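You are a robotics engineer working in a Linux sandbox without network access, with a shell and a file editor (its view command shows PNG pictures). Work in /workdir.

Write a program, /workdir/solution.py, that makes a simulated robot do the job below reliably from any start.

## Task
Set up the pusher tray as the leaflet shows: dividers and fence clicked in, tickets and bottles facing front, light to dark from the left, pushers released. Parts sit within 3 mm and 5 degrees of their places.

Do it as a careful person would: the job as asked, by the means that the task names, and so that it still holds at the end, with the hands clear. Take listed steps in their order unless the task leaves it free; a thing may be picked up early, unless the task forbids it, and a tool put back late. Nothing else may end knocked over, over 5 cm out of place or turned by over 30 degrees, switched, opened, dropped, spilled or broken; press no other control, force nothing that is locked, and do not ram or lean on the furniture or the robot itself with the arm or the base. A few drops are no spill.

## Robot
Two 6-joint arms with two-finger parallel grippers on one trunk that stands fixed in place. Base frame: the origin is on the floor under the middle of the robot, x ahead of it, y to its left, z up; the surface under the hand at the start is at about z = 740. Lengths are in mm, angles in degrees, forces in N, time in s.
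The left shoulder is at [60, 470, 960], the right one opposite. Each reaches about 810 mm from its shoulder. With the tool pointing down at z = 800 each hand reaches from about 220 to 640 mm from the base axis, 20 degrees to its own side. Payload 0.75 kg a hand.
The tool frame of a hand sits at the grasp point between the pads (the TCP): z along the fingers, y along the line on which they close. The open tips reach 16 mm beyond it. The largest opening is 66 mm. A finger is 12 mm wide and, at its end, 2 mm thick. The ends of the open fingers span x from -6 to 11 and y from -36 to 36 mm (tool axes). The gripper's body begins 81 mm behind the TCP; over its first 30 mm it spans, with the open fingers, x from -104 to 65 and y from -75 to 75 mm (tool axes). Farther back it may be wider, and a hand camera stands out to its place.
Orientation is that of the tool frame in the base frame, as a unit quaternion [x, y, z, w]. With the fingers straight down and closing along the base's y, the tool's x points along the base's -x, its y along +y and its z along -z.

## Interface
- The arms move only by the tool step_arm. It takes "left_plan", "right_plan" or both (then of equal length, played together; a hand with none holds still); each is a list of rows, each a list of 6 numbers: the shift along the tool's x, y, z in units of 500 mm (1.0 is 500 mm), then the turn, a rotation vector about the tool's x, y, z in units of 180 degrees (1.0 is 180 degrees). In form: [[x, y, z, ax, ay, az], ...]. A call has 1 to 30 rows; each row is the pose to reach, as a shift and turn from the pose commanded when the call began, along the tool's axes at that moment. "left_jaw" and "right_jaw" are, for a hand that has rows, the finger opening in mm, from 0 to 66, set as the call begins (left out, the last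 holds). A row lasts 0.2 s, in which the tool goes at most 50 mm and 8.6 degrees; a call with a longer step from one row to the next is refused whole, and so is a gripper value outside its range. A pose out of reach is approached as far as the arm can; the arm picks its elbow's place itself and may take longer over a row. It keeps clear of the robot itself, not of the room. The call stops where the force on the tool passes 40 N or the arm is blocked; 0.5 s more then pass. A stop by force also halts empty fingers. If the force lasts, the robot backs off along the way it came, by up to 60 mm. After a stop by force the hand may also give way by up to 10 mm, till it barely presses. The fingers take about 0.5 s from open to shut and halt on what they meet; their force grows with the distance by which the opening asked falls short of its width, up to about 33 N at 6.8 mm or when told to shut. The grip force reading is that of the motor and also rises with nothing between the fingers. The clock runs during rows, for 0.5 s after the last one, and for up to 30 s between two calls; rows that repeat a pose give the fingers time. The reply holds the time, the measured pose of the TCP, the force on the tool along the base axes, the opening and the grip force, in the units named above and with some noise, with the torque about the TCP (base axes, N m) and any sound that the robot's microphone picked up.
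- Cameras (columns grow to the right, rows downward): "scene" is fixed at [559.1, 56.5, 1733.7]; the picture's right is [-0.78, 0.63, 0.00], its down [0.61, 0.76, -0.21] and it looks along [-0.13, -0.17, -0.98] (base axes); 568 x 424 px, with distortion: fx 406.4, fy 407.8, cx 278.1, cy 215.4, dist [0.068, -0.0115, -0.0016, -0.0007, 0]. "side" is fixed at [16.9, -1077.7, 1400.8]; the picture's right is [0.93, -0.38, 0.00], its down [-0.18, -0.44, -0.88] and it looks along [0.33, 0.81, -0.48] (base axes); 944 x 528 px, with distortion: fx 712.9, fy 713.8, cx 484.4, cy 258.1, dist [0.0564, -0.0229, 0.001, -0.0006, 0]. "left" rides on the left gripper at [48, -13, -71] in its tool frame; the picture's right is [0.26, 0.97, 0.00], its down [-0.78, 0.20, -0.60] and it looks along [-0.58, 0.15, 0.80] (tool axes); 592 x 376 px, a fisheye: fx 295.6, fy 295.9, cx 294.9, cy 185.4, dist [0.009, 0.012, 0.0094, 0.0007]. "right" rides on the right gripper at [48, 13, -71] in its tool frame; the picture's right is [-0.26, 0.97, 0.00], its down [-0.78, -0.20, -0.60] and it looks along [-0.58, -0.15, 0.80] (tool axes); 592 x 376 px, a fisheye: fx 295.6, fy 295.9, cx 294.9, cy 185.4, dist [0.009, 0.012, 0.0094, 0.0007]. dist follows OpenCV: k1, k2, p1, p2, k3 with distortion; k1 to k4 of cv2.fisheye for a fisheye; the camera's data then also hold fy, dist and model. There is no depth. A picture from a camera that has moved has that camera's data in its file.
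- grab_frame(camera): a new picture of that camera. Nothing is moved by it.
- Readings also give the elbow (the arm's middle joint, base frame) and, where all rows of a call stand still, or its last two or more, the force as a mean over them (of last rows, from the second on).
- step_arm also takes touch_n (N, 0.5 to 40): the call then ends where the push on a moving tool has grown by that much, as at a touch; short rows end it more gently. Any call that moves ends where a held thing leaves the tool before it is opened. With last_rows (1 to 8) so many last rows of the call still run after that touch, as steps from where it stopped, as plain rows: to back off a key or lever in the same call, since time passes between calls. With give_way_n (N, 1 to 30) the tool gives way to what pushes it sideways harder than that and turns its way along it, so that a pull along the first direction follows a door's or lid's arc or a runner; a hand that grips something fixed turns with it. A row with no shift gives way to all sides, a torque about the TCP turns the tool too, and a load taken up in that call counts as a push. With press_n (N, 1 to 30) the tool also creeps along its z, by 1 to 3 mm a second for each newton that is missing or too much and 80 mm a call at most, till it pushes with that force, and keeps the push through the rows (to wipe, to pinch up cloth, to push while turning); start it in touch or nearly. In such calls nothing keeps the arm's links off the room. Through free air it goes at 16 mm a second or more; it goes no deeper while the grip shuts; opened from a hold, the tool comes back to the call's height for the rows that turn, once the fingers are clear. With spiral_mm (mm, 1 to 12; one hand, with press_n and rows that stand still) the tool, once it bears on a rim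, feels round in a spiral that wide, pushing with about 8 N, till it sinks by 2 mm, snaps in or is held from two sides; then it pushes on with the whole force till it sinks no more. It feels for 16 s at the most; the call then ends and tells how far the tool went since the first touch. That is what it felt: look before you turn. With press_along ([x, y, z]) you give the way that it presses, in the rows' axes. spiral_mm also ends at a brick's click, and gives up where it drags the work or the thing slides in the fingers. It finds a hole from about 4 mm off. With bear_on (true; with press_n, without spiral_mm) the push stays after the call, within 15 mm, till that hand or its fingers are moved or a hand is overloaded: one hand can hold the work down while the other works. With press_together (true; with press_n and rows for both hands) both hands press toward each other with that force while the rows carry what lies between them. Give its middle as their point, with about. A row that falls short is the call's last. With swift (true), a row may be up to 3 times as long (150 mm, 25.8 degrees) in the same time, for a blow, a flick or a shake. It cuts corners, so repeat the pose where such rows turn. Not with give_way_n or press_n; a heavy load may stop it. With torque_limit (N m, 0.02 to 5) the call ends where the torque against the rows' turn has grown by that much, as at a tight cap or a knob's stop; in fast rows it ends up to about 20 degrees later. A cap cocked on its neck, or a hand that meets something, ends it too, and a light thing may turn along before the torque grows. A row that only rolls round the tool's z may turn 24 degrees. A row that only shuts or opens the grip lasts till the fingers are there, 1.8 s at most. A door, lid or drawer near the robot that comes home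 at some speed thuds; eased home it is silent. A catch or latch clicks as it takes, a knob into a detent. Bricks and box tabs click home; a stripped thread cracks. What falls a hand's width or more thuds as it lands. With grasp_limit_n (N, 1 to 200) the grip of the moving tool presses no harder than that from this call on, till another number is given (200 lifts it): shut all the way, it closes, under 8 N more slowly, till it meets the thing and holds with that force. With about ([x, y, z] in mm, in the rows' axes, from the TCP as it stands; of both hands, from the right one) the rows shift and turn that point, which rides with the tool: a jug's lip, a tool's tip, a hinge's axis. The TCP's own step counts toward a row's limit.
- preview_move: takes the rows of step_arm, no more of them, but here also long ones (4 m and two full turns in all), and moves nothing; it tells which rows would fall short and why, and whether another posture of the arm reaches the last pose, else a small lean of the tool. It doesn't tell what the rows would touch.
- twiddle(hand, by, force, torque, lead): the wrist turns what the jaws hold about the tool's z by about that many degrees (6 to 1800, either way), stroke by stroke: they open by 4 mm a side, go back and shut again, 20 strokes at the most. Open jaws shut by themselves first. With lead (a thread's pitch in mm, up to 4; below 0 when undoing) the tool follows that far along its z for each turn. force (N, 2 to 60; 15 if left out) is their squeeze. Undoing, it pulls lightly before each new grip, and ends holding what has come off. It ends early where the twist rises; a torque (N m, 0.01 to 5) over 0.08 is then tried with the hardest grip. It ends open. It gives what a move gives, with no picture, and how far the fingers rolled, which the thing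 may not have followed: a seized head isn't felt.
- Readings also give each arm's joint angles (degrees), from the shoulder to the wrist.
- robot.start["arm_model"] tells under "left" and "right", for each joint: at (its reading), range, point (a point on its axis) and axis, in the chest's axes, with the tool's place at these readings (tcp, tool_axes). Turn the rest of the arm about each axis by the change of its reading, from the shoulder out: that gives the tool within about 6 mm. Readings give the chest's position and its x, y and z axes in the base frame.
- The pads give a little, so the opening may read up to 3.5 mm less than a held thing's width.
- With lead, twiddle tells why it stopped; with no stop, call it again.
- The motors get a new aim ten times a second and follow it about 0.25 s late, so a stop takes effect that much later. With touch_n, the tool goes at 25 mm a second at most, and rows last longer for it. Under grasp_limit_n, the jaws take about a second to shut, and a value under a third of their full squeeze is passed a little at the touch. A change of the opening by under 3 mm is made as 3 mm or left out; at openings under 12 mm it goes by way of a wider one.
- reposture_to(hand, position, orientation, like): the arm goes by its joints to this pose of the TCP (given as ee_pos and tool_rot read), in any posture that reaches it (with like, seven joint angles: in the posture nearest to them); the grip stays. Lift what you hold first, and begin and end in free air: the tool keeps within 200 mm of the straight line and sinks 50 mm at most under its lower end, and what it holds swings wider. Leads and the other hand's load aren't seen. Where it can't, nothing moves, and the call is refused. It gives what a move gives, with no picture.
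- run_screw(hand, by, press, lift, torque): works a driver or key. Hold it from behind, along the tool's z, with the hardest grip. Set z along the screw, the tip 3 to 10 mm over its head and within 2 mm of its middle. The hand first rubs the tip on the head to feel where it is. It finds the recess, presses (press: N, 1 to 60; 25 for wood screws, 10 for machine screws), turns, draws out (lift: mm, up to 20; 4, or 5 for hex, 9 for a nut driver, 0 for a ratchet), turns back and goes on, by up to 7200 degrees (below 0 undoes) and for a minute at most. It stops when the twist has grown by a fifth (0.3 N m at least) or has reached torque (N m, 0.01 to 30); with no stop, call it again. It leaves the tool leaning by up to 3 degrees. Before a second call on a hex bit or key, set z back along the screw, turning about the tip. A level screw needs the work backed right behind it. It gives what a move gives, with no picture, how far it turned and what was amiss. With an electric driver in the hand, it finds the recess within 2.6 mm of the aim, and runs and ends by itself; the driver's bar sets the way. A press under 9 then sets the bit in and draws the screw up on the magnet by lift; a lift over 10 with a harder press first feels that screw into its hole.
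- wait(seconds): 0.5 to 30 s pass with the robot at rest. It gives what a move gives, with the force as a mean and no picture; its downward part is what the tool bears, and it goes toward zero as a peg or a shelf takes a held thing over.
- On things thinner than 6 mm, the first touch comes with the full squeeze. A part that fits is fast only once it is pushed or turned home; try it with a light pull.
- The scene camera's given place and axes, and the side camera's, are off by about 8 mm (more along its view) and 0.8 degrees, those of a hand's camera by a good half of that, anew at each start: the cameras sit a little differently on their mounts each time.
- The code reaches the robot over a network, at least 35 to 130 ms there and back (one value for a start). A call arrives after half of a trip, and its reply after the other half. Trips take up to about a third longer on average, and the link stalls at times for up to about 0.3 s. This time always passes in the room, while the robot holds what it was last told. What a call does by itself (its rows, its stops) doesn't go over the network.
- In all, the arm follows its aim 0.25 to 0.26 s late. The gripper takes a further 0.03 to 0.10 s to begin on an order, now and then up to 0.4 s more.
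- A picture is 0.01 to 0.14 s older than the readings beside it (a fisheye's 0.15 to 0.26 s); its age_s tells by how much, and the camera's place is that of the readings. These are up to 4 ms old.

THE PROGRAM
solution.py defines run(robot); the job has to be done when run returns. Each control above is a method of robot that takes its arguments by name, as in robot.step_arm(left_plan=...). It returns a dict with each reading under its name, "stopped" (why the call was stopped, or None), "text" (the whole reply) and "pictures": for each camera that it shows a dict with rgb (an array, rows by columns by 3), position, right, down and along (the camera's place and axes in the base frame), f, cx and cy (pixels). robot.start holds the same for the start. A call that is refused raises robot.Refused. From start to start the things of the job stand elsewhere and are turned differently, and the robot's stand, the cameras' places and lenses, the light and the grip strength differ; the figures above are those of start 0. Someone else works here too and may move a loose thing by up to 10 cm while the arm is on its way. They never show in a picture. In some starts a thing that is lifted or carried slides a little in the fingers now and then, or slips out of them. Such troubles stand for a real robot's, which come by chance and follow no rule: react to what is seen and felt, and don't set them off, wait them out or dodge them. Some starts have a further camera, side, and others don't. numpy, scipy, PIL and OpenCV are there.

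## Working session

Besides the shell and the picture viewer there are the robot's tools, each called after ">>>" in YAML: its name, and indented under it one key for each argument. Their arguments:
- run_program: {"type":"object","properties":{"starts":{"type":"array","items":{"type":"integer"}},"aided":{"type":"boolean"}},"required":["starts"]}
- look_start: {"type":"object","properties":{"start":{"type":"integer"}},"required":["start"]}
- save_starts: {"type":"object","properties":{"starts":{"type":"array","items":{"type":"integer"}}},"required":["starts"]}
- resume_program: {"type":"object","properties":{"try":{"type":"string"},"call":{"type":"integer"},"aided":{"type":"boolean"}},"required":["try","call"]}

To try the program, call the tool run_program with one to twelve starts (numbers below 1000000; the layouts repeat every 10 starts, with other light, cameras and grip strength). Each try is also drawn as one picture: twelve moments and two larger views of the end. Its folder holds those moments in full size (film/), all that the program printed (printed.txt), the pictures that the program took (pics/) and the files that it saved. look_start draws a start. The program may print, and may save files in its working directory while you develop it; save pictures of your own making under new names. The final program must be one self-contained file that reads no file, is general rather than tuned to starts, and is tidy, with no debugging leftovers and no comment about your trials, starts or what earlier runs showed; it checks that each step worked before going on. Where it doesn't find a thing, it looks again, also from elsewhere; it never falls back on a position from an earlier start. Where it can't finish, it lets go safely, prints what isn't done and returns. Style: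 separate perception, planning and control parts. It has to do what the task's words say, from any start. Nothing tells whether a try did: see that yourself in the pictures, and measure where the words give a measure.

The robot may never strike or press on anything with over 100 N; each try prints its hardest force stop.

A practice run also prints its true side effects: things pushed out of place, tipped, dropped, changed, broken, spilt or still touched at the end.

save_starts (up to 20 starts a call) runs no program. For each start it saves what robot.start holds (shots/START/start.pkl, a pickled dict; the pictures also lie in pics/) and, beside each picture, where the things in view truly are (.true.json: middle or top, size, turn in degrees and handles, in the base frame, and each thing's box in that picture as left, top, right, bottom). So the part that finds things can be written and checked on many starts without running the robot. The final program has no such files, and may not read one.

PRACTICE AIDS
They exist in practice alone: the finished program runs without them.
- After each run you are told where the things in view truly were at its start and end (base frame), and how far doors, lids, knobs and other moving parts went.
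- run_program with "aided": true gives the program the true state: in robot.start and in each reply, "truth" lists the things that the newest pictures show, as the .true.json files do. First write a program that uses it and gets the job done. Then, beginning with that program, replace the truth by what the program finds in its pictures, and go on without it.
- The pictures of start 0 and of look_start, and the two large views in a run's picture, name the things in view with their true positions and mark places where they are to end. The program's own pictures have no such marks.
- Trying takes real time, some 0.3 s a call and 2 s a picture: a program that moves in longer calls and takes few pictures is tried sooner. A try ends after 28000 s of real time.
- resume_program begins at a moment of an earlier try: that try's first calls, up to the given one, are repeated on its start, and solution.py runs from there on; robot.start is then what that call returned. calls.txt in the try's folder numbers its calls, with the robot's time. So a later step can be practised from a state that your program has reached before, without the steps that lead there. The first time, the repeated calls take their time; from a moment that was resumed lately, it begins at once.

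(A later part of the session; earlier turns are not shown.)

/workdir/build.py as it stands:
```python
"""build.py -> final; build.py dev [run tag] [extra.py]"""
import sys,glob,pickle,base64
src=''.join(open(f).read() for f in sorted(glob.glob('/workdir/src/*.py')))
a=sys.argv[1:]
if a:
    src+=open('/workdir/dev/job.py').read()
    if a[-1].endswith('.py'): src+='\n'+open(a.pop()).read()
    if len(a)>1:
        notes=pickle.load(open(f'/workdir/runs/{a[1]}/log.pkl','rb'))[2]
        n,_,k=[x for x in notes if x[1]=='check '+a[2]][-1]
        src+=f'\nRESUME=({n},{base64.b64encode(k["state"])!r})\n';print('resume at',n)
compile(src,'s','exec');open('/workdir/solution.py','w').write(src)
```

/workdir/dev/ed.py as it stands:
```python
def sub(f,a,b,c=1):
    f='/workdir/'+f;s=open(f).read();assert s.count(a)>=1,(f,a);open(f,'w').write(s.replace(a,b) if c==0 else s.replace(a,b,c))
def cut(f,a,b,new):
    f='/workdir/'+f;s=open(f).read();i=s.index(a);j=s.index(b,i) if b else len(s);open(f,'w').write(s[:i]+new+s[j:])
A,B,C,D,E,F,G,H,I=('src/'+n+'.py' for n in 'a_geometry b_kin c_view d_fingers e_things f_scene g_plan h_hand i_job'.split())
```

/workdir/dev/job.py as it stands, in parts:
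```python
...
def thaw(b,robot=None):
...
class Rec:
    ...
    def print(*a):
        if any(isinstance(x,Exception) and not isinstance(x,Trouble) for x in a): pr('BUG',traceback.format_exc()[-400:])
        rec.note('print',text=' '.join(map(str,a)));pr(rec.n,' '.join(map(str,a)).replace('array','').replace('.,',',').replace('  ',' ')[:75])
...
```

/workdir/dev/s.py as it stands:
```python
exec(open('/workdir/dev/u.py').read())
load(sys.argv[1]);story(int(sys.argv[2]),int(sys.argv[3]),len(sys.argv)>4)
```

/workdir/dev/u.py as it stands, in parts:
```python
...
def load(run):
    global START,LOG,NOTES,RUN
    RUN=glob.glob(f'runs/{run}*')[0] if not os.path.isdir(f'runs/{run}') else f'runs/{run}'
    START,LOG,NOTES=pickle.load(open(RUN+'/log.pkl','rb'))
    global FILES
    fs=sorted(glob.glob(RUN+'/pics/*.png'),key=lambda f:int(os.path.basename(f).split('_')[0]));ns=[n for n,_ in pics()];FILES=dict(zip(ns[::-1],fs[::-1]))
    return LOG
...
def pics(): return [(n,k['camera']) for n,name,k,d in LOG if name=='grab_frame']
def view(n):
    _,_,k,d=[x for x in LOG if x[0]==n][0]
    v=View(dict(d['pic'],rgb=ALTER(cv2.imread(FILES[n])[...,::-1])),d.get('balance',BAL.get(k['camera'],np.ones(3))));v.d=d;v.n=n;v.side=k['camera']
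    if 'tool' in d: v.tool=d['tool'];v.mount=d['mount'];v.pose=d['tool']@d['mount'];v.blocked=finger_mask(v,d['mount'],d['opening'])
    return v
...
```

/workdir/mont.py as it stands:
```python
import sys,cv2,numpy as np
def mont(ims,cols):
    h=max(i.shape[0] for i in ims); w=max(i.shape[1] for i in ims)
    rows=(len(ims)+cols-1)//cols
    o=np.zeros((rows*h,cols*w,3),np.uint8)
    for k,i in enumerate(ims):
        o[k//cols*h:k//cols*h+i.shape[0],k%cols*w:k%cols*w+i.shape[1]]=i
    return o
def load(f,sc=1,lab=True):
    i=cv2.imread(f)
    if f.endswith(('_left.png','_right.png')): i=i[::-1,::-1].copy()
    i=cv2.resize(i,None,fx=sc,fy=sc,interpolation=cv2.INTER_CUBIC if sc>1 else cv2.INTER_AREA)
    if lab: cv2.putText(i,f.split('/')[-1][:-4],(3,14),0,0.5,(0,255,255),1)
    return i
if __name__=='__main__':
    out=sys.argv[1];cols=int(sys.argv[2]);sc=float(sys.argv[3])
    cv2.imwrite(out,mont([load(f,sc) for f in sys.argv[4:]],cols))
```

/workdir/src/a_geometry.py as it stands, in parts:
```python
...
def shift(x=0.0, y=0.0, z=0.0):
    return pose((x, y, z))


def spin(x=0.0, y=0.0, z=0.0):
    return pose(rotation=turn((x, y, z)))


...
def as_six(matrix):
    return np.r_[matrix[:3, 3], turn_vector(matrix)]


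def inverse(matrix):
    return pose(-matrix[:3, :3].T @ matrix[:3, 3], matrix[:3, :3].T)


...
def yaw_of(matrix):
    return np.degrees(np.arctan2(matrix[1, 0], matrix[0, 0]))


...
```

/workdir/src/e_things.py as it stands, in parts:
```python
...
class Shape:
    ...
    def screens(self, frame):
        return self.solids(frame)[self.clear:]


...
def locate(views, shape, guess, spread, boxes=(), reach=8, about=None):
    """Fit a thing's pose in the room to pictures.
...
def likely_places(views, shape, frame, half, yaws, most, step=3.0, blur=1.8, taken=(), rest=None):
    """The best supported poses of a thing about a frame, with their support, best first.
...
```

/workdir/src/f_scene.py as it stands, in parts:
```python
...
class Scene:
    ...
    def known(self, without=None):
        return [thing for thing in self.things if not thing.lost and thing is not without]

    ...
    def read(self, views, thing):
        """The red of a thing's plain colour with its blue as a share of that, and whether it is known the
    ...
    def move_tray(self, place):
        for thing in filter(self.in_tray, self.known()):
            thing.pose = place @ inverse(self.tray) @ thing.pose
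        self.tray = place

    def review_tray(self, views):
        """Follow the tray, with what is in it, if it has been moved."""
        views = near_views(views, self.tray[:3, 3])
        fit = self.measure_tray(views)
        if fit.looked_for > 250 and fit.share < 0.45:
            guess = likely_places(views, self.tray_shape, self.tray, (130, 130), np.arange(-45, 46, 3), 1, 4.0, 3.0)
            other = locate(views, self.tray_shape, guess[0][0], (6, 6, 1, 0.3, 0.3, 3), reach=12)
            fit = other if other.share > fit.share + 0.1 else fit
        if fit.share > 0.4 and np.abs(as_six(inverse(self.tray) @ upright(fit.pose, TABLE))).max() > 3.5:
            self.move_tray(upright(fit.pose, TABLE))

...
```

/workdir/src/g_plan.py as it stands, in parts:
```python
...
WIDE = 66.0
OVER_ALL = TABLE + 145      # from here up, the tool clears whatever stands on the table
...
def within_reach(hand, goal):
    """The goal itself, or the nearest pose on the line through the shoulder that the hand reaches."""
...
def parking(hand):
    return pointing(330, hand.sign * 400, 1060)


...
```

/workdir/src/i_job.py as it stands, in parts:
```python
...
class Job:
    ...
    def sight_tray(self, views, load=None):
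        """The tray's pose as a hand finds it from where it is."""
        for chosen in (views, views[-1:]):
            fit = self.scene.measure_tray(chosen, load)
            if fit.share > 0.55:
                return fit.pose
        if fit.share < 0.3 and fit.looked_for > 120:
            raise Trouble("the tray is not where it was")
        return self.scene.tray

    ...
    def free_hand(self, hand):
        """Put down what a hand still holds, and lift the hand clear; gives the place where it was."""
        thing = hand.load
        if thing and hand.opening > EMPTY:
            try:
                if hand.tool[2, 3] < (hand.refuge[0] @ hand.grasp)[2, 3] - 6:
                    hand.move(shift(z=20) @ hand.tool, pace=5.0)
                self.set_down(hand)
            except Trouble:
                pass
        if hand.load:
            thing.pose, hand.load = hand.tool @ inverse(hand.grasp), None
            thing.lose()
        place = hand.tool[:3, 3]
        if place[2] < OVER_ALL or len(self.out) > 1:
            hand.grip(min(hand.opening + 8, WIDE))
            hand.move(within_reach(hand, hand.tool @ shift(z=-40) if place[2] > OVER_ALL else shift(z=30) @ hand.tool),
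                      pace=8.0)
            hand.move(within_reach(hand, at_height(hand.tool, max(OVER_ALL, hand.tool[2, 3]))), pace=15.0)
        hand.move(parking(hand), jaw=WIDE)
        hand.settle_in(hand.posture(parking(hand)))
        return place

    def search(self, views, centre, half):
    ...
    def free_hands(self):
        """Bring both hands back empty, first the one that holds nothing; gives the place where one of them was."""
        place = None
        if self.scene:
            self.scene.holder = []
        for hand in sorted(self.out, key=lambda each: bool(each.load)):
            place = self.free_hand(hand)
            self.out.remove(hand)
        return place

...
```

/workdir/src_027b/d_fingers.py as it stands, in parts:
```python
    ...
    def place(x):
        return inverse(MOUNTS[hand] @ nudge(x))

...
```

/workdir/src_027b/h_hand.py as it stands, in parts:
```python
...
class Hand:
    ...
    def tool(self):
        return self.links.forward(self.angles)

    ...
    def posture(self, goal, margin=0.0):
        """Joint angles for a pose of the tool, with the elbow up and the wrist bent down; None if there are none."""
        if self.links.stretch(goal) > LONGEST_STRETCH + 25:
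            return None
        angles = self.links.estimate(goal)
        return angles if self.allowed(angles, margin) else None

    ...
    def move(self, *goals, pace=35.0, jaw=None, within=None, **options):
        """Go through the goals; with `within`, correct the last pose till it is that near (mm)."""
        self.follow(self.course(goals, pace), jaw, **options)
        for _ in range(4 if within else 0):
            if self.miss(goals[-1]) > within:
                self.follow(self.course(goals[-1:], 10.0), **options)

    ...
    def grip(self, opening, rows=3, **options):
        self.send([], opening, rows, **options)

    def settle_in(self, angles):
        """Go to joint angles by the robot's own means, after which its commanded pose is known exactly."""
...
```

>>> run_program:
  starts: [140,142,143,145,146,147]
  aided: true

```text
start 140: the program ran to its end; ended at 5444 s after 1627 calls; force stops 0; side effects: none; picture: runs/029_start140/film.png
truly, at the start (base frame, mm): pusher tray middle [392.0, -78.0, 749.0], turned -89.0 degrees; ivory price ticket middle [304.0, 185.0, 766.0], turned -102.0 degrees; flat ivory foundation bottle middle [321.0, -239.0, 787.0], turned -73.0 degrees; flat ivory foundation bottle middle [421.0, -391.0, 787.0], turned -77.0 degrees; flat ivory foundation bottle middle [468.0, -303.0, 787.0], turned -112.0 degrees; tan price ticket middle [290.0, 117.0, 766.0], turned -102.0 degrees; flat tan foundation bottle middle [315.0, -303.0, 787.0], turned -100.0 degrees; flat tan foundation bottle middle [377.0, -241.0, 787.0], turned -86.0 degrees; flat tan foundation bottle middle [591.0, -313.0, 787.0], turned -78.0 degrees; cocoa price ticket middle [319.0, 254.0, 766.0], turned -102.0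 degrees; flat cocoa foundation bottle middle [332.0, -377.0, 787.0], turned -74.0 degrees; flat cocoa foundation bottle middle [380.0, -310.0, 787.0], turned -77.0 degrees; flat cocoa foundation bottle middle [554.0, -189.0, 787.0], turned -91.0 degrees; lane divider middle [514.0, 277.0, 759.0], turned -67.0 degrees; lane divider middle [507.0, 207.0, 759.0], turned -84.0 degrees; lane divider middle [492.0, 149.0, 759.0], turned -95.0 degrees
truly, at the end (base frame, mm): pusher tray middle [392.0, -78.0, 749.0], turned -89.0 degrees; ivory price ticket middle [292.0, -27.0, 767.0], turned -89.0 degrees; flat ivory foundation bottle middle [329.0, -28.0, 805.0], turned -89.0 degrees; flat ivory foundation bottle middle [421.0, -391.0, 787.0], turned -77.0 degrees; flat ivory foundation bottle middle [357.0, -27.0, 805.0], turned -89.0 degrees; tan price ticket middle [293.0, -79.0, 767.0], turned -89.0 degrees; flat tan foundation bottle middle [316.0, -303.0, 787.0], turned -100.0 degrees; flat tan foundation bottle middle [330.0, -80.0, 805.0], turned -89.0 degrees; flat tan foundation bottle middle [591.0, -313.0, 787.0], turned -78.0 degrees; cocoa price ticket middle [294.0, -131.0, 767.0], turned -89.0 degrees; flat cocoa foundation bottle middle [332.0, -377.0, 787.0], turned -74.0 degrees; flat cocoa foundation bottle middle [332.0, -131.0, 805.0], turned -90.0 degrees; flat cocoa foundation bottle middle [554.0, -189.0, 787.0], turned -91.0 degrees; lane divider middle [408.0, 0.0, 771.0], turned -89.0 degrees; lane divider middle [409.0, -52.0, 771.0], turned -89.0 degrees; lane divider middle [410.0, -104.0, 771.0], turned -89.0 degrees
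9.]), 0, 3)
1197 find ivory bottle LOST None
1208 find ivory bottle LOST [ 339. -113. 752.]
1219 find ivory bottle LOST [ 310. -107. 763.]
1219 find tan bottle LOST [ 339. -113. 752.]
1230 find tan bottle LOST None
1230 find ivory bottle LOST [ 339. -113. 752.]
1241 find ivory bottle LOST None
1241 Trouble: the ivory bottle cannot be found
1254 find ivory bottle LOST [343. -73. 815.]
1264 find ivory bottle LOST [340. -75. 819.]
1264 find tan bottle LOST [343. -73. 815.]
1274 find tan bottle LOST [ 306. -109. 760.]
1274 find ivory bottle LOST [343. -73. 815.]
1284 find ivory bottle (([338, -75, 816.]), 0, -3)
1294 find ivory bottle LOST [362. -55. 832.]
1305 find ivory bottle LOST None
1305 find tan bottle LOST [362. -55. 832.]
1316 find tan bottle LOST None
1327 find ivory bottle LOST [362. -17. 807.]
1339 find ivory bottle LOST None
1339 find tan bottle LOST [362. -17. 807.]
1350 find tan bottle (([361, -20, 805.]), 0, 10)
1361 find ivory bottle LOST [342. -7. 798.]
1372 find ivory bottle LOST None
1372 Trouble: the ivory bottle cannot be found
1385 find ivory bottle LOST [ 312. -120. 761.]
1396 find ivory bottle LOST None
1396 find ivory bottle LOST [ 312. -120. 761.]
1407 find ivory bottle LOST [339. -84. 828.]
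1417 find ivory bottle LOST [ 633. -128. 772.]
1427 find ivory bottle (([ 647, -126, 775.]), 83, 76)
1427 find ivory bottle LOST None
1438 find ivory bottle LOST None
1450 find ivory bottle LOST None
1450 Trouble: the ivory bottle cannot be found
1462 find ivory bottle LOST [340. -75. 820.]
1472 find ivory bottle LOST [337. -51. 823.]
1482 find ivory bottle LOST None
1493 find ivory bottle LOST [336. -15. 815.]
1505 find ivory bottle LOST None
1516 find tan bottle LOST [ 340. -112. 753.]
1527 find tan bottle LOST None
1527 find ivory bottle LOST [ 340. -112. 753.]
1538 find ivory bottle LOST [338. -75. 819.]
1538 Trouble: the tan bottle cannot be found
1550 find tan bottle LOST None
1550 find ivory bottle LOST None
1561 find tan bottle LOST [627. 137. 759.]
1571 find tan bottle LOST None
1571 find ivory bottle LOST [627. 137. 759.]
1581 find ivory bottle LOST [660. 90. 766.]
1592 find tan bottle LOST None
1592 find ivory bottle LOST None
1603 find tan bottle LOST [ 340. -113. 753.]
1614 find tan bottle LOST [336. -77. 820.]
1614 find ivory bottle LOST [ 340. -113. 753.]
1625 find ivory bottle LOST None
1625 Trouble: the tan bottle cannot be found
1627 Not done: cocoa ticket, tan ticket, ivory ticket, ivory bottle 1, tan bottl
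calls 1627 cpu 3823

start 142: the program ran to its end; ended at 1833 s after 901 calls; force stops 0; side effects: none; picture: runs/029_start142/film.png
truly, at the start (base frame, mm): pusher tray middle [441.0, -39.0, 749.0], turned -89.0 degrees; ivory price ticket middle [284.0, 122.0, 766.0], turned -88.0 degrees; flat ivory foundation bottle middle [343.0, -189.0, 787.0], turned -115.0 degrees; flat ivory foundation bottle middle [438.0, -403.0, 787.0], turned -74.0 degrees; flat ivory foundation bottle middle [597.0, -312.0, 787.0], turned -103.0 degrees; tan price ticket middle [287.0, 52.0, 766.0], turned -88.0 degrees; flat tan foundation bottle middle [306.0, -275.0, 787.0], turned -59.0 degrees; flat tan foundation bottle middle [402.0, -215.0, 787.0], turned -75.0 degrees; flat tan foundation bottle middle [476.0, -296.0, 787.0], turned -86.0 degrees; cocoa price ticket middle [281.0, 192.0, 766.0], turned -88.0 degrees; flat cocoa foundation bottle middle [281.0, -351.0, 787.0], turned -104.0 degrees; flat cocoa foundation bottle middle [400.0, -312.0, 787.0], turned -92.0 degrees; flat cocoa foundation bottle middle [529.0, -194.0, 787.0], turned -99.0 degrees; lane divider middle [516.0, 264.0, 759.0], turned -77.0 degrees; lane divider middle [560.0, 188.0, 759.0], turned -93.0 degrees; lane divider middle [496.0, 140.0, 759.0], turned -86.0 degrees
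truly, at the end (base frame, mm): pusher tray middle [441.0, -39.0, 749.0], turned -89.0 degrees; ivory price ticket middle [341.0, 11.0, 767.0], turned -89.0 degrees; flat ivory foundation bottle middle [377.0, 13.0, 805.0], turned -89.0 degrees; flat ivory foundation bottle middle [429.0, 14.0, 805.0], turned -89.0 degrees; flat ivory foundation bottle middle [403.0, 13.0, 805.0], turned -89.0 degrees; tan price ticket middle [341.0, -40.0, 767.0], turned -89.0 degrees; flat tan foundation bottle middle [404.0, -39.0, 805.0], turned -89.0 degrees; flat tan foundation bottle middle [378.0, -39.0, 805.0], turned -89.0 degrees; flat tan foundation bottle middle [430.0, -40.0, 805.0], turned -89.0 degrees; cocoa price ticket middle [342.0, -92.0, 767.0], turned -89.0 degrees; flat cocoa foundation bottle middle [431.0, -92.0, 805.0], turned -89.0 degrees; flat cocoa foundation bottle middle [405.0, -92.0, 805.0], turned -89.0 degrees; flat cocoa foundation bottle middle [379.0, -94.0, 805.0], turned -89.0 degrees; lane divider middle [457.0, 39.0, 771.0], turned -89.0 degrees; lane divider middle [457.0, -13.0, 771.0], turned -89.0 degrees; lane divider middle [458.0, -65.0, 771.0], turned -89.0 degrees
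76 MOVE thing divider [481. 101.] believed [454. 84.]
79 Trouble: the divider is not where it was
94 find divider (([482, 101, 759.]), 0, -178)
293 MOVE rack [279. 123.] believed [254. 184.]
295 Trouble: the cocoa ticket is not where it was
310 find cocoa ticket (([275, 195, 766.]), 0, -86)
310 find ivory ticket LOST [278. 139. 757.]
321 find ivory ticket (([279, 124, 766.]), 0, -87)
331 find tan ticket LOST [374. -11. 761.]
342 find tan ticket (([361, 20, 780.]), 0, 92)
397 MOVE tray [436. -36.] believed [394. 44.]
397 Trouble: no hand can bring a part to the place of the tan ticket
413 find cocoa ticket (([284, 55, 767.]), 0, -86)
413 find ivory ticket LOST [338. -88. 768.]
425 find ivory ticket (([338, -90, 768.]), 0, -90)
425 find tan ticket LOST [359. -32. 779.]
436 find tan ticket (([335, 14, 766.]), 0, 92)
447 find tan ticket LOST [358. -17. 781.]
459 find tan ticket (([335, 13, 768.]), 0, -89)
641 Trouble: the right arm was stopped: stopped in row 6 (right hand): the held
656 find ivory bottle (([ 593, -308, 787.]), 0, -12)
694 MOVE thing tan bottle [ 302. -274.] believed [ 292. -195.]
696 Trouble: the tan bottle is not where it was
708 find tan bottle (([ 303, -274, 787.]), 0, 33)
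calls 901 cpu 1306

start 143: the program ran to its end; ended at 1731 s after 933 calls; force stops 0; side effects: none; picture: runs/029_start143/film.png
truly, at the start (base frame, mm): pusher tray middle [394.0, -65.0, 749.0], turned -100.0 degrees; ivory price ticket middle [291.0, 188.0, 766.0], turned -102.0 degrees; flat ivory foundation bottle middle [347.0, -225.0, 787.0], turned -86.0 degrees; flat ivory foundation bottle middle [443.0, -378.0, 787.0], turned -77.0 degrees; flat ivory foundation bottle middle [473.0, -309.0, 787.0], turned -88.0 degrees; tan price ticket middle [276.0, 120.0, 766.0], turned -102.0 degrees; flat tan foundation bottle middle [325.0, -305.0, 787.0], turned -84.0 degrees; flat tan foundation bottle middle [432.0, -238.0, 787.0], turned -86.0 degrees; flat tan foundation bottle middle [585.0, -370.0, 787.0], turned -76.0 degrees; cocoa price ticket middle [305.0, 257.0, 766.0], turned -102.0 degrees; flat cocoa foundation bottle middle [281.0, -333.0, 787.0], turned -90.0 degrees; flat cocoa foundation bottle middle [373.0, -350.0, 787.0], turned -96.0 degrees; flat cocoa foundation bottle middle [516.0, -225.0, 787.0], turned -78.0 degrees; lane divider middle [427.0, 309.0, 759.0], turned -89.0 degrees; lane divider middle [504.0, 236.0, 759.0], turned -99.0 degrees; lane divider middle [494.0, 154.0, 759.0], turned -89.0 degrees
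truly, at the end (base frame, mm): pusher tray middle [394.0, -66.0, 749.0], turned -100.0 degrees; ivory price ticket middle [306.0, 3.0, 767.0], turned -100.0 degrees; flat ivory foundation bottle middle [341.0, -1.0, 806.0], turned -100.0 degrees; flat ivory foundation bottle middle [347.0, -230.0, 787.0], turned 47.0 degrees; flat ivory foundation bottle middle [421.0, -17.0, 771.0], turned -98.0 degrees; tan price ticket middle [297.0, -48.0, 767.0], turned -100.0 degrees; flat tan foundation bottle middle [362.0, -61.0, 805.0], turned -100.0 degrees; flat tan foundation bottle middle [337.0, -54.0, 805.0], turned -99.0 degrees; flat tan foundation bottle middle [388.0, -66.0, 805.0], turned -100.0 degrees; cocoa price ticket middle [287.0, -99.0, 767.0], turned -100.0 degrees; flat cocoa foundation bottle middle [353.0, -112.0, 805.0], turned -100.0 degrees; flat cocoa foundation bottle middle [380.0, -116.0, 805.0], turned -101.0 degrees; flat cocoa foundation bottle middle [324.0, -108.0, 805.0], turned -100.0 degrees; lane divider middle [425.0, 8.0, 771.0], turned -100.0 degrees; lane divider middle [416.0, -43.0, 771.0], turned -100.0 degrees; lane divider middle [406.0, -94.0, 771.0], turned -100.0 degrees
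130 MOVE thing divider [499. 157.] believed [501. 94.]
133 Trouble: the divider is not where it was
148 find divider (([499, 157, 759.]), 0, -179)
285 MOVE rack [295. 190.] believed [268. 271.]
287 Trouble: the tan ticket is not where it was
303 find ivory ticket (([281, 122, 766.]), 0, -101)
303 find tan ticket (([295, 190, 766.]), 0, -101)
495 high tan bottle 2 4.1
526 MOVE tray [400. -63.] believed [346. -18.]
539 Trouble: the tray is not where it was
554 find ivory bottle (([456, -17, 800.]), 94, -90)
639 MOVE thing ivory bottle [ 353. -223.] believed [ 426. -234.]
642 Trouble: the ivory bottle is not where it was
658 find ivory bottle (([ 354, -222, 754.]), 90, -19)
674 Trouble: the right hand cannot reach [ 352. -230. 763.]
735 Trouble: the right hand is held back
781 Trouble: the right hand is held back
828 Trouble: the right hand is held back
874 Trouble: the right hand is held back
919 Trouble: the right hand is held back
933 Not done: ivory bottle 3, release of 3 pushers
calls 933 cpu 517

start 145: the program ran to its end; ended at 1056 s after 599 calls; force stops 0; side effects: none; picture: runs/029_start145/film.png
truly, at the start (base frame, mm): pusher tray middle [406.0, -64.0, 749.0], turned -82.0 degrees; ivory price ticket middle [316.0, 162.0, 766.0], turned -97.0 degrees; flat ivory foundation bottle middle [333.0, -216.0, 787.0], turned -59.0 degrees; flat ivory foundation bottle middle [435.0, -412.0, 787.0], turned -80.0 degrees; flat ivory foundation bottle middle [473.0, -318.0, 787.0], turned -81.0 degrees; tan price ticket middle [308.0, 93.0, 766.0], turned -97.0 degrees; flat tan foundation bottle middle [347.0, -315.0, 787.0], turned -121.0 degrees; flat tan foundation bottle middle [430.0, -216.0, 787.0], turned -91.0 degrees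; flat tan foundation bottle middle [494.0, -390.0, 787.0], turned -73.0 degrees; cocoa price ticket middle [324.0, 232.0, 766.0], turned -97.0 degrees; flat cocoa foundation bottle middle [276.0, -282.0, 787.0], turned -82.0 degrees; flat cocoa foundation bottle middle [408.0, -342.0, 787.0], turned -80.0 degrees; flat cocoa foundation bottle middle [484.0, -213.0, 787.0], turned -92.0 degrees; lane divider middle [561.0, 279.0, 759.0], turned -67.0 degrees; lane divider middle [542.0, 199.0, 759.0], turned -91.0 degrees; lane divider middle [540.0, 149.0, 759.0], turned -89.0 degrees
truly, at the end (base frame, mm): pusher tray middle [406.0, -64.0, 749.0], turned -82.0 degrees; ivory price ticket middle [316.0, 162.0, 766.0], turned -97.0 degrees; flat ivory foundation bottle middle [333.0, -216.0, 787.0], turned -59.0 degrees; flat ivory foundation bottle middle [435.0, -412.0, 787.0], turned -80.0 degrees; flat ivory foundation bottle middle [473.0, -318.0, 787.0], turned -81.0 degrees; tan price ticket middle [308.0, 93.0, 766.0], turned -97.0 degrees; flat tan foundation bottle middle [347.0, -315.0, 787.0], turned -121.0 degrees; flat tan foundation bottle middle [430.0, -216.0, 787.0], turned -91.0 degrees; flat tan foundation bottle middle [494.0, -390.0, 787.0], turned -73.0 degrees; cocoa price ticket middle [324.0, 232.0, 766.0], turned -97.0 degrees; flat cocoa foundation bottle middle [276.0, -282.0, 787.0], turned -82.0 degrees; flat cocoa foundation bottle middle [408.0, -342.0, 787.0], turned -80.0 degrees; flat cocoa foundation bottle middle [484.0, -213.0, 787.0], turned -92.0 degrees; lane divider middle [562.0, 281.0, 759.0], turned -68.0 degrees; lane divider middle [419.0, -36.0, 771.0], turned -82.0 degrees; lane divider middle [427.0, -87.0,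 771.0], turned -82.0 degrees
216 MOVE tray [407. -61.] believed [333. -61.]
228 Trouble: the tray is not where it was
267 Trouble: the tray is not where it was
307 Trouble: the tray is not where it was
347 Trouble: the tray is not where it was
386 Trouble: the tray is not where it was
426 Trouble: the tray is not where it was
466 Trouble: the tray is not where it was
505 Trouble: the tray is not where it was
544 Trouble: the tray is not where it was
583 Trouble: the tray is not where it was
599 Not done: divider 1, fence, cocoa ticket, tan ticket, ivory ticket, ivory b
calls 599 cpu 140

start 146: the program ran to its end; ended at 1859 s after 918 calls; force stops 0; side effects: none; picture: runs/029_start146/film.png
truly, at the start (base frame, mm): pusher tray middle [372.0, -61.0, 749.0], turned -99.0 degrees; ivory price ticket middle [258.0, 217.0, 766.0], turned -89.0 degrees; flat ivory foundation bottle middle [343.0, -220.0, 787.0], turned -63.0 degrees; flat ivory foundation bottle middle [423.0, -405.0, 787.0], turned -73.0 degrees; flat ivory foundation bottle middle [574.0, -331.0, 787.0], turned -111.0 degrees; tan price ticket middle [259.0, 147.0, 766.0], turned -89.0 degrees; flat tan foundation bottle middle [277.0, -334.0, 787.0], turned -115.0 degrees; flat tan foundation bottle middle [438.0, -231.0, 787.0], turned -87.0 degrees; flat tan foundation bottle middle [513.0, -381.0, 787.0], turned -121.0 degrees; cocoa price ticket middle [257.0, 287.0, 766.0], turned -89.0 degrees; flat cocoa foundation bottle middle [298.0, -415.0, 787.0], turned -99.0 degrees; flat cocoa foundation bottle middle [357.0, -298.0, 787.0], turned -73.0 degrees; flat cocoa foundation bottle middle [526.0, -232.0, 787.0], turned -129.0 degrees; lane divider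 middle [594.0, 273.0, 759.0], turned -67.0 degrees; lane divider middle [545.0, 205.0, 759.0], turned -90.0 degrees; lane divider middle [468.0, 149.0, 759.0], turned -87.0 degrees
truly, at the end (base frame, mm): pusher tray middle [372.0, -61.0, 749.0], turned -99.0 degrees; ivory price ticket middle [282.0, 6.0, 767.0], turned -99.0 degrees; flat ivory foundation bottle middle [322.0, 2.0, 805.0], turned -99.0 degrees; flat ivory foundation bottle middle [423.0, -405.0, 787.0], turned -73.0 degrees; flat ivory foundation bottle middle [350.0, -5.0, 805.0], turned -99.0 degrees; tan price ticket middle [274.0, -45.0, 767.0], turned -99.0 degrees; flat tan foundation bottle middle [276.0, -335.0, 787.0], turned -116.0 degrees; flat tan foundation bottle middle [312.0, -51.0, 805.0], turned -99.0 degrees; flat tan foundation bottle middle [513.0, -381.0, 787.0], turned -121.0 degrees; cocoa price ticket middle [266.0, -97.0, 767.0], turned -99.0 degrees; flat cocoa foundation bottle middle [298.0, -415.0, 787.0], turned -99.0 degrees; flat cocoa foundation bottle middle [303.0, -104.0, 805.0], turned -100.0 degrees; flat cocoa foundation bottle middle [526.0, -232.0, 787.0], turned -129.0 degrees; lane divider middle [400.0, 14.0, 771.0], turned -99.0 degrees; lane divider middle [392.0, -37.0, 771.0], turned -99.0 degrees; lane divider middle [385.0, -89.0, 771.0], turned -99.0 degrees
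156 MOVE thing divider [544. 203.] believed [484. 210.]
158 Trouble: the divider is not where it was
173 find divider (([544, 204, 759.]), 0, -1)
274 high cocoa ticket 4.8
306 MOVE rack [258. 219.] believed [344. 258.]
308 Trouble: the ivory ticket is not where it was
324 find ivory ticket LOST [257. 219. 766.]
335 find ivory ticket (([257, 219, 767.]), 0, -88)
372 MOVE thing ivory bottle [ 341. -219.] believed [ 255. -214.]
375 Trouble: the ivory bottle is not where it was
387 find ivory bottle (([ 340, -220, 788.]), 0, 26)
502 MOVE tray [370. -60.] believed [ 363. -123.]
520 high tan bottle 2 30.9
526 high tan bottle 2 31.2
532 high tan bottle 2 31.9
538 high tan bottle 2 31.5
544 high tan bottle 2 31.6
550 high tan bottle 2 31.5
556 high tan bottle 2 32.1
562 high tan bottle 2 31.6
568 high tan bottle 2 31.3
569 Trouble: the tan bottle does not go in
594 find cocoa bottle LOST None
594 find cocoa ticket LOST [299. -33. 817.]
605 find cocoa ticket (([281,  6, 768.]), 0, -99)
615 find cocoa bottle LOST None
626 find cocoa bottle LOST [346. -20. 787.]
638 find cocoa bottle LOST [346. -2. 789.]
648 find cocoa bottle LOST None
659 find cocoa bottle LOST [300. -90. 754.]
670 find cocoa bottle (([ 302, -103, 805.]), 0, -10)
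695 Trouble: the left hand is held back
749 Trouble: the right hand is held back
787 Trouble: the right hand is held back
811 Trouble: the right hand is held back
849 Trouble: the left hand is held back
903 Trouble: the right hand is held back
918 Not done: cocoa ticket, cocoa bottle 1, tan bottle 2, cocoa bottle 2, ivory
calls 918 cpu 685

start 147: the program ran to its end; ended at 1088 s after 613 calls; force stops 0; side effects: none; picture: runs/029_start147/film.png
truly, at the start (base frame, mm): pusher tray middle [469.0, -83.0, 749.0], turned -98.0 degrees; ivory price ticket middle [340.0, 211.0, 766.0], turned -80.0 degrees; flat ivory foundation bottle middle [301.0, -232.0, 787.0], turned -56.0 degrees; flat ivory foundation bottle middle [470.0, -401.0, 787.0], turned -74.0 degrees; flat ivory foundation bottle middle [564.0, -319.0, 787.0], turned -68.0 degrees; tan price ticket middle [352.0, 142.0, 766.0], turned -80.0 degrees; flat tan foundation bottle middle [367.0, -247.0, 787.0], turned -73.0 degrees; flat tan foundation bottle middle [445.0, -233.0, 787.0], turned -61.0 degrees; flat tan foundation bottle middle [558.0, -398.0, 787.0], turned -93.0 degrees; cocoa price ticket middle [328.0, 280.0, 766.0], turned -80.0 degrees; flat cocoa foundation bottle middle [360.0, -375.0, 787.0], turned -70.0 degrees; flat cocoa foundation bottle middle [491.0, -310.0, 787.0], turned -91.0 degrees; flat cocoa foundation bottle middle [501.0, -235.0, 787.0], turned -87.0 degrees; lane divider middle [564.0, 285.0, 759.0], turned -69.0 degrees; lane divider middle [573.0, 223.0, 759.0], turned -95.0 degrees; lane divider middle [504.0, 61.0, 759.0], turned -80.0 degrees
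truly, at the end (base frame, mm): pusher tray middle [469.0, -83.0, 749.0], turned -98.0 degrees; ivory price ticket middle [343.0, 210.0, 766.0], turned -79.0 degrees; flat ivory foundation bottle middle [301.0, -232.0, 787.0], turned -56.0 degrees; flat ivory foundation bottle middle [470.0, -401.0, 787.0], turned -74.0 degrees; flat ivory foundation bottle middle [564.0, -319.0, 787.0], turned -68.0 degrees; tan price ticket middle [356.0, 143.0, 766.0], turned -79.0 degrees; flat tan foundation bottle middle [367.0, -247.0, 787.0], turned -73.0 degrees; flat tan foundation bottle middle [445.0, -233.0, 787.0], turned -61.0 degrees; flat tan foundation bottle middle [558.0, -398.0, 787.0], turned -93.0 degrees; cocoa price ticket middle [330.0, 278.0, 772.0], turned -79.0 degrees; flat cocoa foundation bottle middle [360.0, -375.0, 787.0], turned -70.0 degrees; flat cocoa foundation bottle middle [491.0, -310.0, 787.0], turned -91.0 degrees; flat cocoa foundation bottle middle [501.0, -235.0, 787.0], turned -87.0 degrees; lane divider middle [497.0, -9.0, 771.0], turned -98.0 degrees; lane divider middle [490.0, -60.0, 771.0], turned -98.0 degrees; lane divider middle [475.0, -163.0, 771.0], turned -98.0 degrees
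185 MOVE thing divider [558. 282.] believed [561. 218.]
187 Trouble: the divider is not where it was
202 find divider (([558, 283, 759.]), 0, -160)
258 MOVE tray [459. -85.] believed [440. -36.]
271 Trouble: the tray is not where it was
312 Trouble: the tray is not where it was
353 Trouble: the tray is not where it was
394 Trouble: the tray is not where it was
434 Trouble: the tray is not where it was
474 Trouble: the tray is not where it was
515 Trouble: the tray is not where it was
555 Trouble: the tray is not where it was
596 Trouble: the tray is not where it was
613 Not done: cocoa ticket, tan ticket, ivory ticket, ivory bottle 1, tan bottl
calls 613 cpu 201
```

```bash
cd /workdir && cat > dev/n45.py <<'X'
exec(open('/workdir/dev/u.py').read())
for r,a,b in (('029_start145',216,268),('029_start147',258,312),('029_start146',502,600),('029_start143',526,560),('029_start142',397,414)):
    load(r);print(r)
    for m,t,k in NOTES:
        if a<=m<=b and t=='fit' and k['shape']=='tray': print('  ',m,k['by'],'%.2f/%d'%(k['share'],k['n']),k['views'],k['pose'][:2,3].round(),round(yaw_of(k['pose']),1))
load('029_start140')
for m,t,k in NOTES:
    if t=='print' and m<760: print(m,k['text'][:100])
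X
python3 dev/n45.py | awk '!/look|xxxx/' | cut -c1-130 | head -120
```

```text
029_start145
   216 ('measure_tray', 'sight_tray') 0.90/345 1 [407. -61.] 7.9
   228 ('measure_tray', 'sight_tray') 0.04/221 1 [334. -60.] 16.7
   228 ('measure_tray', 'sight_tray') 0.04/221 1 [334. -60.] 16.7
   254 ('measure_tray', 'review_tray') 0.00/0 0 [333. -61.] 16.6
   267 ('measure_tray', 'sight_tray') 0.07/211 1 [333. -61.] 16.6
   267 ('measure_tray', 'sight_tray') 0.07/211 1 [333. -61.] 16.6
029_start147
   258 ('measure_tray', 'sight_tray') 0.76/354 1 [458. -85.] -9.2
   271 ('measure_tray', 'sight_tray') 0.20/304 1 [440. -37.] -9.1
   271 ('measure_tray', 'sight_tray') 0.20/304 1 [440. -37.] -9.1
   299 ('measure_tray', 'review_tray') 0.00/0 0 [440. -36.] -9.1
   312 ('measure_tray', 'sight_tray') 0.23/310 1 [440. -36.] -9.2
   312 ('measure_tray', 'sight_tray') 0.23/310 1 [440. -36.] -9.2
029_start146
   502 ('measure_tray', 'sight_tray') 0.78/301 1 [370. -60.] -9.1
   515 ('measure_tray', 'sight_tray') 0.00/79 1 [ 363. -124.] -5.0
   515 ('measure_tray', 'sight_tray') 0.00/79 1 [ 363. -124.] -5.0
   517 ('measure_tray', 'sight_tray') 0.03/179 2 [ 363. -124.] -5.0
   517 ('measure_tray', 'sight_tray') 0.00/99 1 [ 363. -124.] -5.0
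   523 ('measure_tray', 'sight_tray') 0.06/201 2 [ 362. -124.] -5.0
   523 ('measure_tray', 'sight_tray') 0.00/93 1 [ 363. -124.] -5.0
   529 ('measure_tray', 'sight_tray') 0.05/185 2 [ 361. -124.] -5.0
   529 ('measure_tray', 'sight_tray') 0.00/78 1 [ 363. -124.] -5.0
   535 ('measure_tray', 'sight_tray') 0.06/184 2 [ 361. -124.] -5.0
   535 ('measure_tray', 'sight_tray') 0.00/97 1 [ 363. -124.] -5.0
   541 ('measure_tray', 'sight_tray') 0.04/183 2 [ 362. -124.] -5.0
   541 ('measure_tray', 'sight_tray') 0.00/84 1 [ 363. -124.] -5.0
   547 ('measure_tray', 'sight_tray') 0.08/170 2 [ 362. -124.] -5.0
   547 ('measure_tray', 'sight_tray') 0.00/84 1 [ 363. -124.] -5.0
   553 ('measure_tray', 'sight_tray') 0.07/148 2 [ 361. -124.] -5.0
   553 ('measure_tray', 'sight_tray') 0.00/62 1 [ 363. -124.] -5.0
   559 ('measure_tray', 'sight_tray') 0.05/146 2 [ 362. -124.] -5.0
   559 ('measure_tray', 'sight_tray') 0.00/83 1 [ 363. -124.] -5.0
   565 ('measure_tray', 'sight_tray') 0.06/189 2 [ 362. -124.] -5.0
   565 ('measure_tray', 'sight_tray') 0.00/103 1 [ 363. -124.] -5.0
   594 ('measure_tray', 'review_tray') 0.00/0 0 [ 363. -123.] -5.0
029_start143
   526 ('measure_tray', 'sight_tray') 0.92/189 1 [400. -63.] -9.8
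   539 ('measure_tray', 'sight_tray') 0.10/122 1 [346. -19.] -20.5
   539 ('measure_tray', 'sight_tray') 0.10/122 1 [346. -19.] -20.5
   554 ('measure_tray', 'review_tray') 0.11/724 3 [346. -18.] -20.3
   554 ('review_tray', 'review') 0.50/1174 3 [400. -63.] -9.9
029_start142
   397 ('measure_tray', 'sight_tray') 0.92/316 1 [436. -36.] 1.3
   413 ('measure_tray', 'review_tray') 0.11/1401 4 [393.  43.] 4.9
   413 ('review_tray', 'review') 0.38/1672 4 [435.  -9.] 1.3
216 MOVE thing fence [391. 220.] believed [409. 317.]
218 Trouble: the fence is not where it was
233 find fence (array([391., 221., 764.]), 0, -90)
280 high cocoa ticket 11.0
286 high cocoa ticket 13.1
298 MOVE rack  [307. 191.] believed [283. 265.]
300 Trouble: the tan ticket is not where it was
315 find ivory ticket (array([309., 192., 767.]), 0, -100)
315 find tan ticket (array([296., 122., 766.]), 0, -101)
485 MOVE tray  [402. -71.] believed [ 430. -162.]
503 high tan bottle 2 30.8
509 high tan bottle 2 31.3
515 high tan bottle 2 31.3
521 high tan bottle 2 31.4
527 high tan bottle 2 31.2
533 high tan bottle 2 31.1
539 high tan bottle 2 30.9
545 high tan bottle 2 31.2
551 high tan bottle 2 31.2
552 Trouble: the tan bottle does not go in
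577 find tan bottle LOST [ 324. -157.  836.]
588 find tan bottle LOST [ 342. -126.  804.]
588 find cocoa bottle LOST [ 324. -157.  836.]
599 find cocoa bottle LOST [ 342. -126.  804.]
599 find ivory bottle LOST [ 324. -157.  836.]
610 find ivory bottle LOST [ 342. -126.  805.]
610 find cocoa ticket LOST [ 321. -100.  805.]
621 find cocoa ticket (array([304., -75., 767.]), 0, -87)
621 find ivory ticket LOST [ 321. -100.  805.]
632 find ivory ticket (array([ 316., -145.,  757.]), 91, -178)
632 find tan ticket LOST [ 321. -100.  805.]
643 find tan ticket (array([ 314., -106.,  756.]), 77, -88)
653 find ivory bottle LOST [ 341. -125.  807.]
664 find ivory bottle LOST None
664 find tan bottle LOST [ 341. -125.  807.]
675 find tan bottle (array([ 344., -124.,  807.]), 0, 0)
675 find cocoa bottle LOST [342. -68. 788.]
686 find cocoa bottle LOST [342. -74. 790.]
686 find ivory bottle LOST [342. -68. 788.]
697 find ivory bottle LOST [343. -73. 790.]
708 find ivory bottle LOST [366. -28. 787.]
720 find ivory bottle LOST None
720 find cocoa bottle LOST [366. -28. 787.]
731 find cocoa bottle LOST [336. -20. 788.]
731 find ivory bottle LOST [366. -28. 787.]
742 find ivory bottle LOST [338. -20. 789.]
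752 find ivory bottle LOST [ 344. -126.  807.]
```

```bash
cd /workdir && cat > dev/n46.py <<'X'
exec(open('/workdir/dev/u.py').read())
R=[]
for r in sorted(os.path.basename(p) for pre in('020','021','026','027','028') for p in glob.glob(f'runs/{pre}_*')):
    try: N=pickle.load(open(f'runs/{r}/log.pkl','rb'))[2]
    except Exception: continue
    R+=[(k['share'],k['n'],k['views'],r,m) for m,t,k in N if t=='fit' and k['by'][1]=='sight_tray']
print(len(R),np.percentile([x[1] for x in R],[0,1,5,25,50]))
for x in sorted(R)[:14]: print('%.2f'%x[0],*x[1:])
X
python3 dev/n46.py; python3 dev/s.py 029_start143 658 790 | grep -E 'PICK|PRINT|stopped' | cut -c1-160;python3 dev/s.py 029_start143 726 737 m | cut -c1-170; python3 dev/s.py 029_start146 670 750 | grep -E 'PICK|PRINT|stopped' | cut -c1-160
```

```text
2601 [ 34.  71. 111. 182. 273.]
0.31 566 2 026_start5077 229
0.34 445 2 021_start117 203
0.35 469 2 021_start114 92
0.41 339 1 026_start5077 225
0.41 339 1 026_start5077 225
0.42 192 1 026_start5077 229
0.42 387 2 026_start5077 239
0.45 194 1 026_start5077 239
0.46 67 1 028_start138 940
0.46 67 1 028_start138 940
0.47 356 2 026_start5045 287
0.47 242 2 027_start127 662
0.47 611 2 027_start120 287
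0.47 373 1 026_start5077 250
658 PRINT find ivory bottle (array([ 354., -222.,  754.]), 90, -19)
668 PICK right ivory bottle -> table p-45 h-0 362.6 -176.8 754.5
674 PRINT Trouble: the right hand cannot reach [ 352. -230.  763.]
689 PICK right ivory bottle -> table p60 h180 361.3 -177.3 756.0
714 PICK right ivory bottle -> ivory bottle 3 p25 h-0 354.7 -223.6 740.9
735 PRINT Trouble: the right hand is held back
761 PICK right ivory bottle -> ivory bottle 3 p20 h10 353.2 -223.2 740.2
781 PRINT Trouble: the right hand is held back
726 ['follow', 'move'] 414.2 -20.9 965.3  F -8.3 -14.3 -3.1 w 20.9  
727 ['follow', 'move'] 417.1 -13.8 965.1 miss -0.7 -0.4 -1.9 F -7.8 -14.5 -3.4 w 20.9  
728 ['follow', 'move'] 417.5 -12.7 911.7 miss -0.3 0.7 -1.2 F 0.4 0.6 2.1 w 20.9  
729    bottle look_at_load 0.85/73 | d -0.9 -1.0 0.8 -0.6 0.3 1.0 | err 0.8 -0.2 0.5 -0.4 0.3 1.9
729    tray measure_tray 0.71/70 | d 0.2 -0.1 -0.2 -0.0 -0.1 0.0 | err 0.4 0.8 -0.2 -0.0 -0.1 0.1
730 ['follow', 'move'] 417.9 -14.1 891.9 miss -0.4 -0.6 -1.1 F 0.1 -0.4 2.2 w 20.9  
731    bottle look_at_load 0.92/72 | d -0.0 0.3 -0.1 0.2 0.1 -0.4 | err 0.7 -0.3 0.7 -0.1 0.2 0.8
731    tray measure_tray 0.64/151 | d 0.3 -0.0 -0.2 -0.0 -0.1 -0.0 | err 0.4 0.8 -0.2 -0.0 -0.1 0.1
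732 ['follow', 'move'] 417.5 -13.9 884.6 miss -0.6 -0.6 -1.3 F 0.2 -1.3 2.4 w 20.9  
733 ['follow', 'move'] 417.7 -13.8 876.6 miss -0.4 -0.6 2.7 F -3.4 -5.4 4.2 w 20.9  
734 ['follow', 'move'] 421.7 -11.9 876.5  F -2.9 -1.9 18.0 w 20.9  
735 PRINT Trouble: the right hand is held back
736 ['follow', 'move'] 422.3 -12.2 961.3 miss 0.2 -0.2 1.0 F 0.1 1.8 -5.6 w 20.9  
737 ['follow', 'move'] 356.5 -216.7 959.8  F 9.2 5.1 -1.2 w 20.9  
670 PRINT find cocoa bottle (array([ 302., -103.,  805.]), 0, -10)
673 PICK left cocoa ticket -> cocoa ticket p30 h-0 281.9 6.1 746.3
695 PRINT Trouble: the left hand is held back
725 PICK right cocoa ticket -> cocoa ticket p20 h180 280.7 6.2 746.9
749 PRINT Trouble: the right hand is held back
```

```bash
cd /workdir && PYTHONPATH=dev python3 - <<'X'
from ed import *
cut(F,"            guess = likely_places(views, self.tray_shape, self.tray, (130, 130)","        if fit.share > 0.4 and np.abs(as_six","""            likeliest, _ = likely_places(views, self.tray_shape, self.tray, (130, 130), range(-45, 46, 3), 1, 4.0, 3.0)[0]
            for guess in (likeliest @ shift(y=aside) for aside in (0, -26, 26, -52, 52)):
                contents = [box for thing in filter(self.in_tray, self.known())
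                            for box in thing.shape.screens(guess @ inverse(self.tray) @ thing.pose)]
                other = locate(views, self.tray_shape, guess, (10, 6, 1, 0.3, 0.3, 3), contents, 12)
                fit = other if other.share > fit.share + 0.05 else fit
""")
sub(F,"""            likeliest, _ = likely_places(views, self.tray_shape, self.tray, (130, 130), range(-45, 46, 3), 1, 4.0, 3.0)[0]
            for guess in (likeliest @""","""            rough, _ = likely_places(views, self.tray_shape, self.tray, (130, 130), range(-45, 46, 3), 1, 4.0, 3.0)[0]
            for guess in (rough @""")
sub(I,"if fit.share < 0.3 and fit.looked_for > 120:","if fit.share < 0.25 and fit.looked_for > 40:")
cut(I,'''        """Put down what a hand still holds, and lift the hand clear; gives''',"        thing = hand.load",'''        """Put down what a hand still holds, and lift the hand clear."""\n''')
sub(I,"""        place = hand.tool[:3, 3]
        if place[2] < OVER_ALL or len(self.out) > 1:
            hand.grip(min(hand.opening + 8, WIDE))
            hand.move(within_reach(hand, hand.tool @ shift(z=-40) if place[2] > OVER_ALL else shift(z=30) @ hand.tool),
                      pace=8.0)
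""","""        low = hand.tool[2, 3] < OVER_ALL
        if low or len(self.out) > 1:
            hand.grip(min(hand.opening + 8, WIDE))
            hand.move(within_reach(hand, shift(z=30) @ hand.tool if low else hand.tool @ shift(z=-40)), pace=8.0)
""")
sub(I,"""        hand.settle_in(hand.posture(parking(hand)))
        return place
""","""        hand.settle_in(hand.posture(parking(hand)))
""")
sub(I,"            place = self.free_hand(hand)\n","            place = hand.tool[:3, 3]\n            self.free_hand(hand)\n")
X
cat > dev/n47.py <<'X'
exec(open('/workdir/dev/u.py').read())
rng=np.random.default_rng(0)
for r in sys.argv[1:]:
    load(r);S0=[x for x in NOTES if x[1]=='check inspect'][0];V=[view(n) for n,c in pics() if n>S0[0]][:4]
    for i in range(3):
        S=thaw(S0[2]['state']).scene;T=S.tray.copy();a=rng.uniform(0,6.28);d=rng.uniform(30,100)
        S.move_tray(shift(d*np.cos(a),d*np.sin(a))@T@spin(z=rng.uniform(-15,15)));t0=time.time();S.review_tray(V);print(r,round(d),as_six(inverse(T)@S.tray)[[0,1,5]],round(time.time()-t0))
X
python3 dev/n47.py 028_start5058 028_start124 028_start126 028_start133
```

```text
028_start5058 49 [-0.38 -0.17 -0.08] 7
028_start5058 87 [ -0.46 -52.04  -0.05] 3
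028_start5058 81 [-0.38 -0.17 -0.08] 7
028_start124 87 [-0.36 -0.46  0.09] 4
028_start124 32 [-0.45 -0.53  0.06] 8
028_start124 90 [-0.8  76.86  0.31] 4
028_start126 60 [-0.32 -0.12 -0.08] 7
028_start126 77 [-0.27 -0.01 -0.14] 3
028_start126 57 [-0.31 -0.12 -0.07] 7
028_start133 78 [-0.11 -0.19 -0.06] 6
028_start133 57 [-0.16 -0.16 -0.08] 8
028_start133 67 [-0.16 -0.15 -0.08] 8
```

```bash
cd /workdir && cat > dev/n48.py <<'X'
_s=open('/workdir/dev/n47.py').read()
exec(_s[:_s.index('for r in')]);_l=locate
def locate(v,s,g,*a):
    f=_l(v,s,g,*a);out.append('%d,%d>%d,%d %.2f/%d'%(*(inverse(T)@g)[:2,3],*(inverse(T)@f.pose)[:2,3],f.share,f.looked_for));return f
out=[]
exec(_s[_s.index('for r in'):].replace("round(time.time()-t0))","out);out.clear()"))
X
python3 dev/n48.py 028_start5058 028_start124
```

```text
028_start5058 49 [-0.38 -0.17 -0.08] ['-28,-39>-28,-39 0.04/542', '0,-26>0,-26 0.45/582', '0,-52>0,-52 0.46/513', '0,0>0,0 0.81/674', '0,-78>0,-78 0.36/473', '-1,25>0,24 0.43/688']
028_start5058 87 [ -0.46 -52.04  -0.05] ['85,17>84,17 0.09/321', '3,-78>0,-78 0.40/171', '4,-104>-1,-103 0.35/165', '3,-52>0,-52 0.48/232', '4,-130>0,-130 0.14/153', '3,-26>0,-27 0.45/278']
028_start5058 81 [-0.38 -0.17 -0.08] ['-58,-55>-59,-56 0.08/519', '0,-26>0,-26 0.46/581', '1,-52>0,-52 0.46/514', '0,0>0,0 0.82/674', '1,-78>0,-78 0.35/475', '0,25>0,24 0.44/705']
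028_start124 87 [-0.36 -0.46  0.09] ['71,-49>71,-50 0.06/277', '0,-26>0,-26 0.56/264', '0,-52>0,-52 0.67/184', '-2,0>0,0 0.91/303', '1,-78>0,-73 0.39/188', '-3,25>0,25 0.49/354']
028_start124 32 [-0.45 -0.53  0.06] ['14,-28>14,-29 0.12/517', '0,-2>0,0 0.87/568', '0,-28>0,-26 0.47/566', '0,23>0,25 0.48/646', '0,-54>0,-52 0.47/545', '-1,49>0,51 0.46/659']
028_start124 90 [-0.8  76.86  0.31] ['55,71>56,70 0.07/304', '0,77>0,76 0.51/315', '-1,51>0,51 0.53/331', '0,103>0,103 0.33/357', '-1,25>0,25 0.50/304', '1,129>35,123 0.32/319']
```

```bash
cd /workdir && PYTHONPATH=dev python3 - <<'X'
from ed import *
sub(F,"for aside in (0, -26, 26, -52, 52)):","for aside in range(-104, 105, 26)):")
sub(F,"fit = other if other.share > fit.share + 0.05 else fit\n        if fit.share > 0.4 and","fit = other if other.share > fit.share else fit\n        if fit.share > 0.55 and")
X
python3 dev/n47.py 028_start5058 028_start124; python3 build.py
```

```text
028_start5058 49 [-0.38 -0.17 -0.08] 9
028_start5058 87 [-0.46 -0.07 -0.15] 3
028_start5058 81 [-0.38 -0.17 -0.08] 7
028_start124 87 [-0.36 -0.46  0.09] 4
028_start124 32 [-0.45 -0.53  0.06] 9
028_start124 90 [-0.45 -0.55  0.07] 4
```

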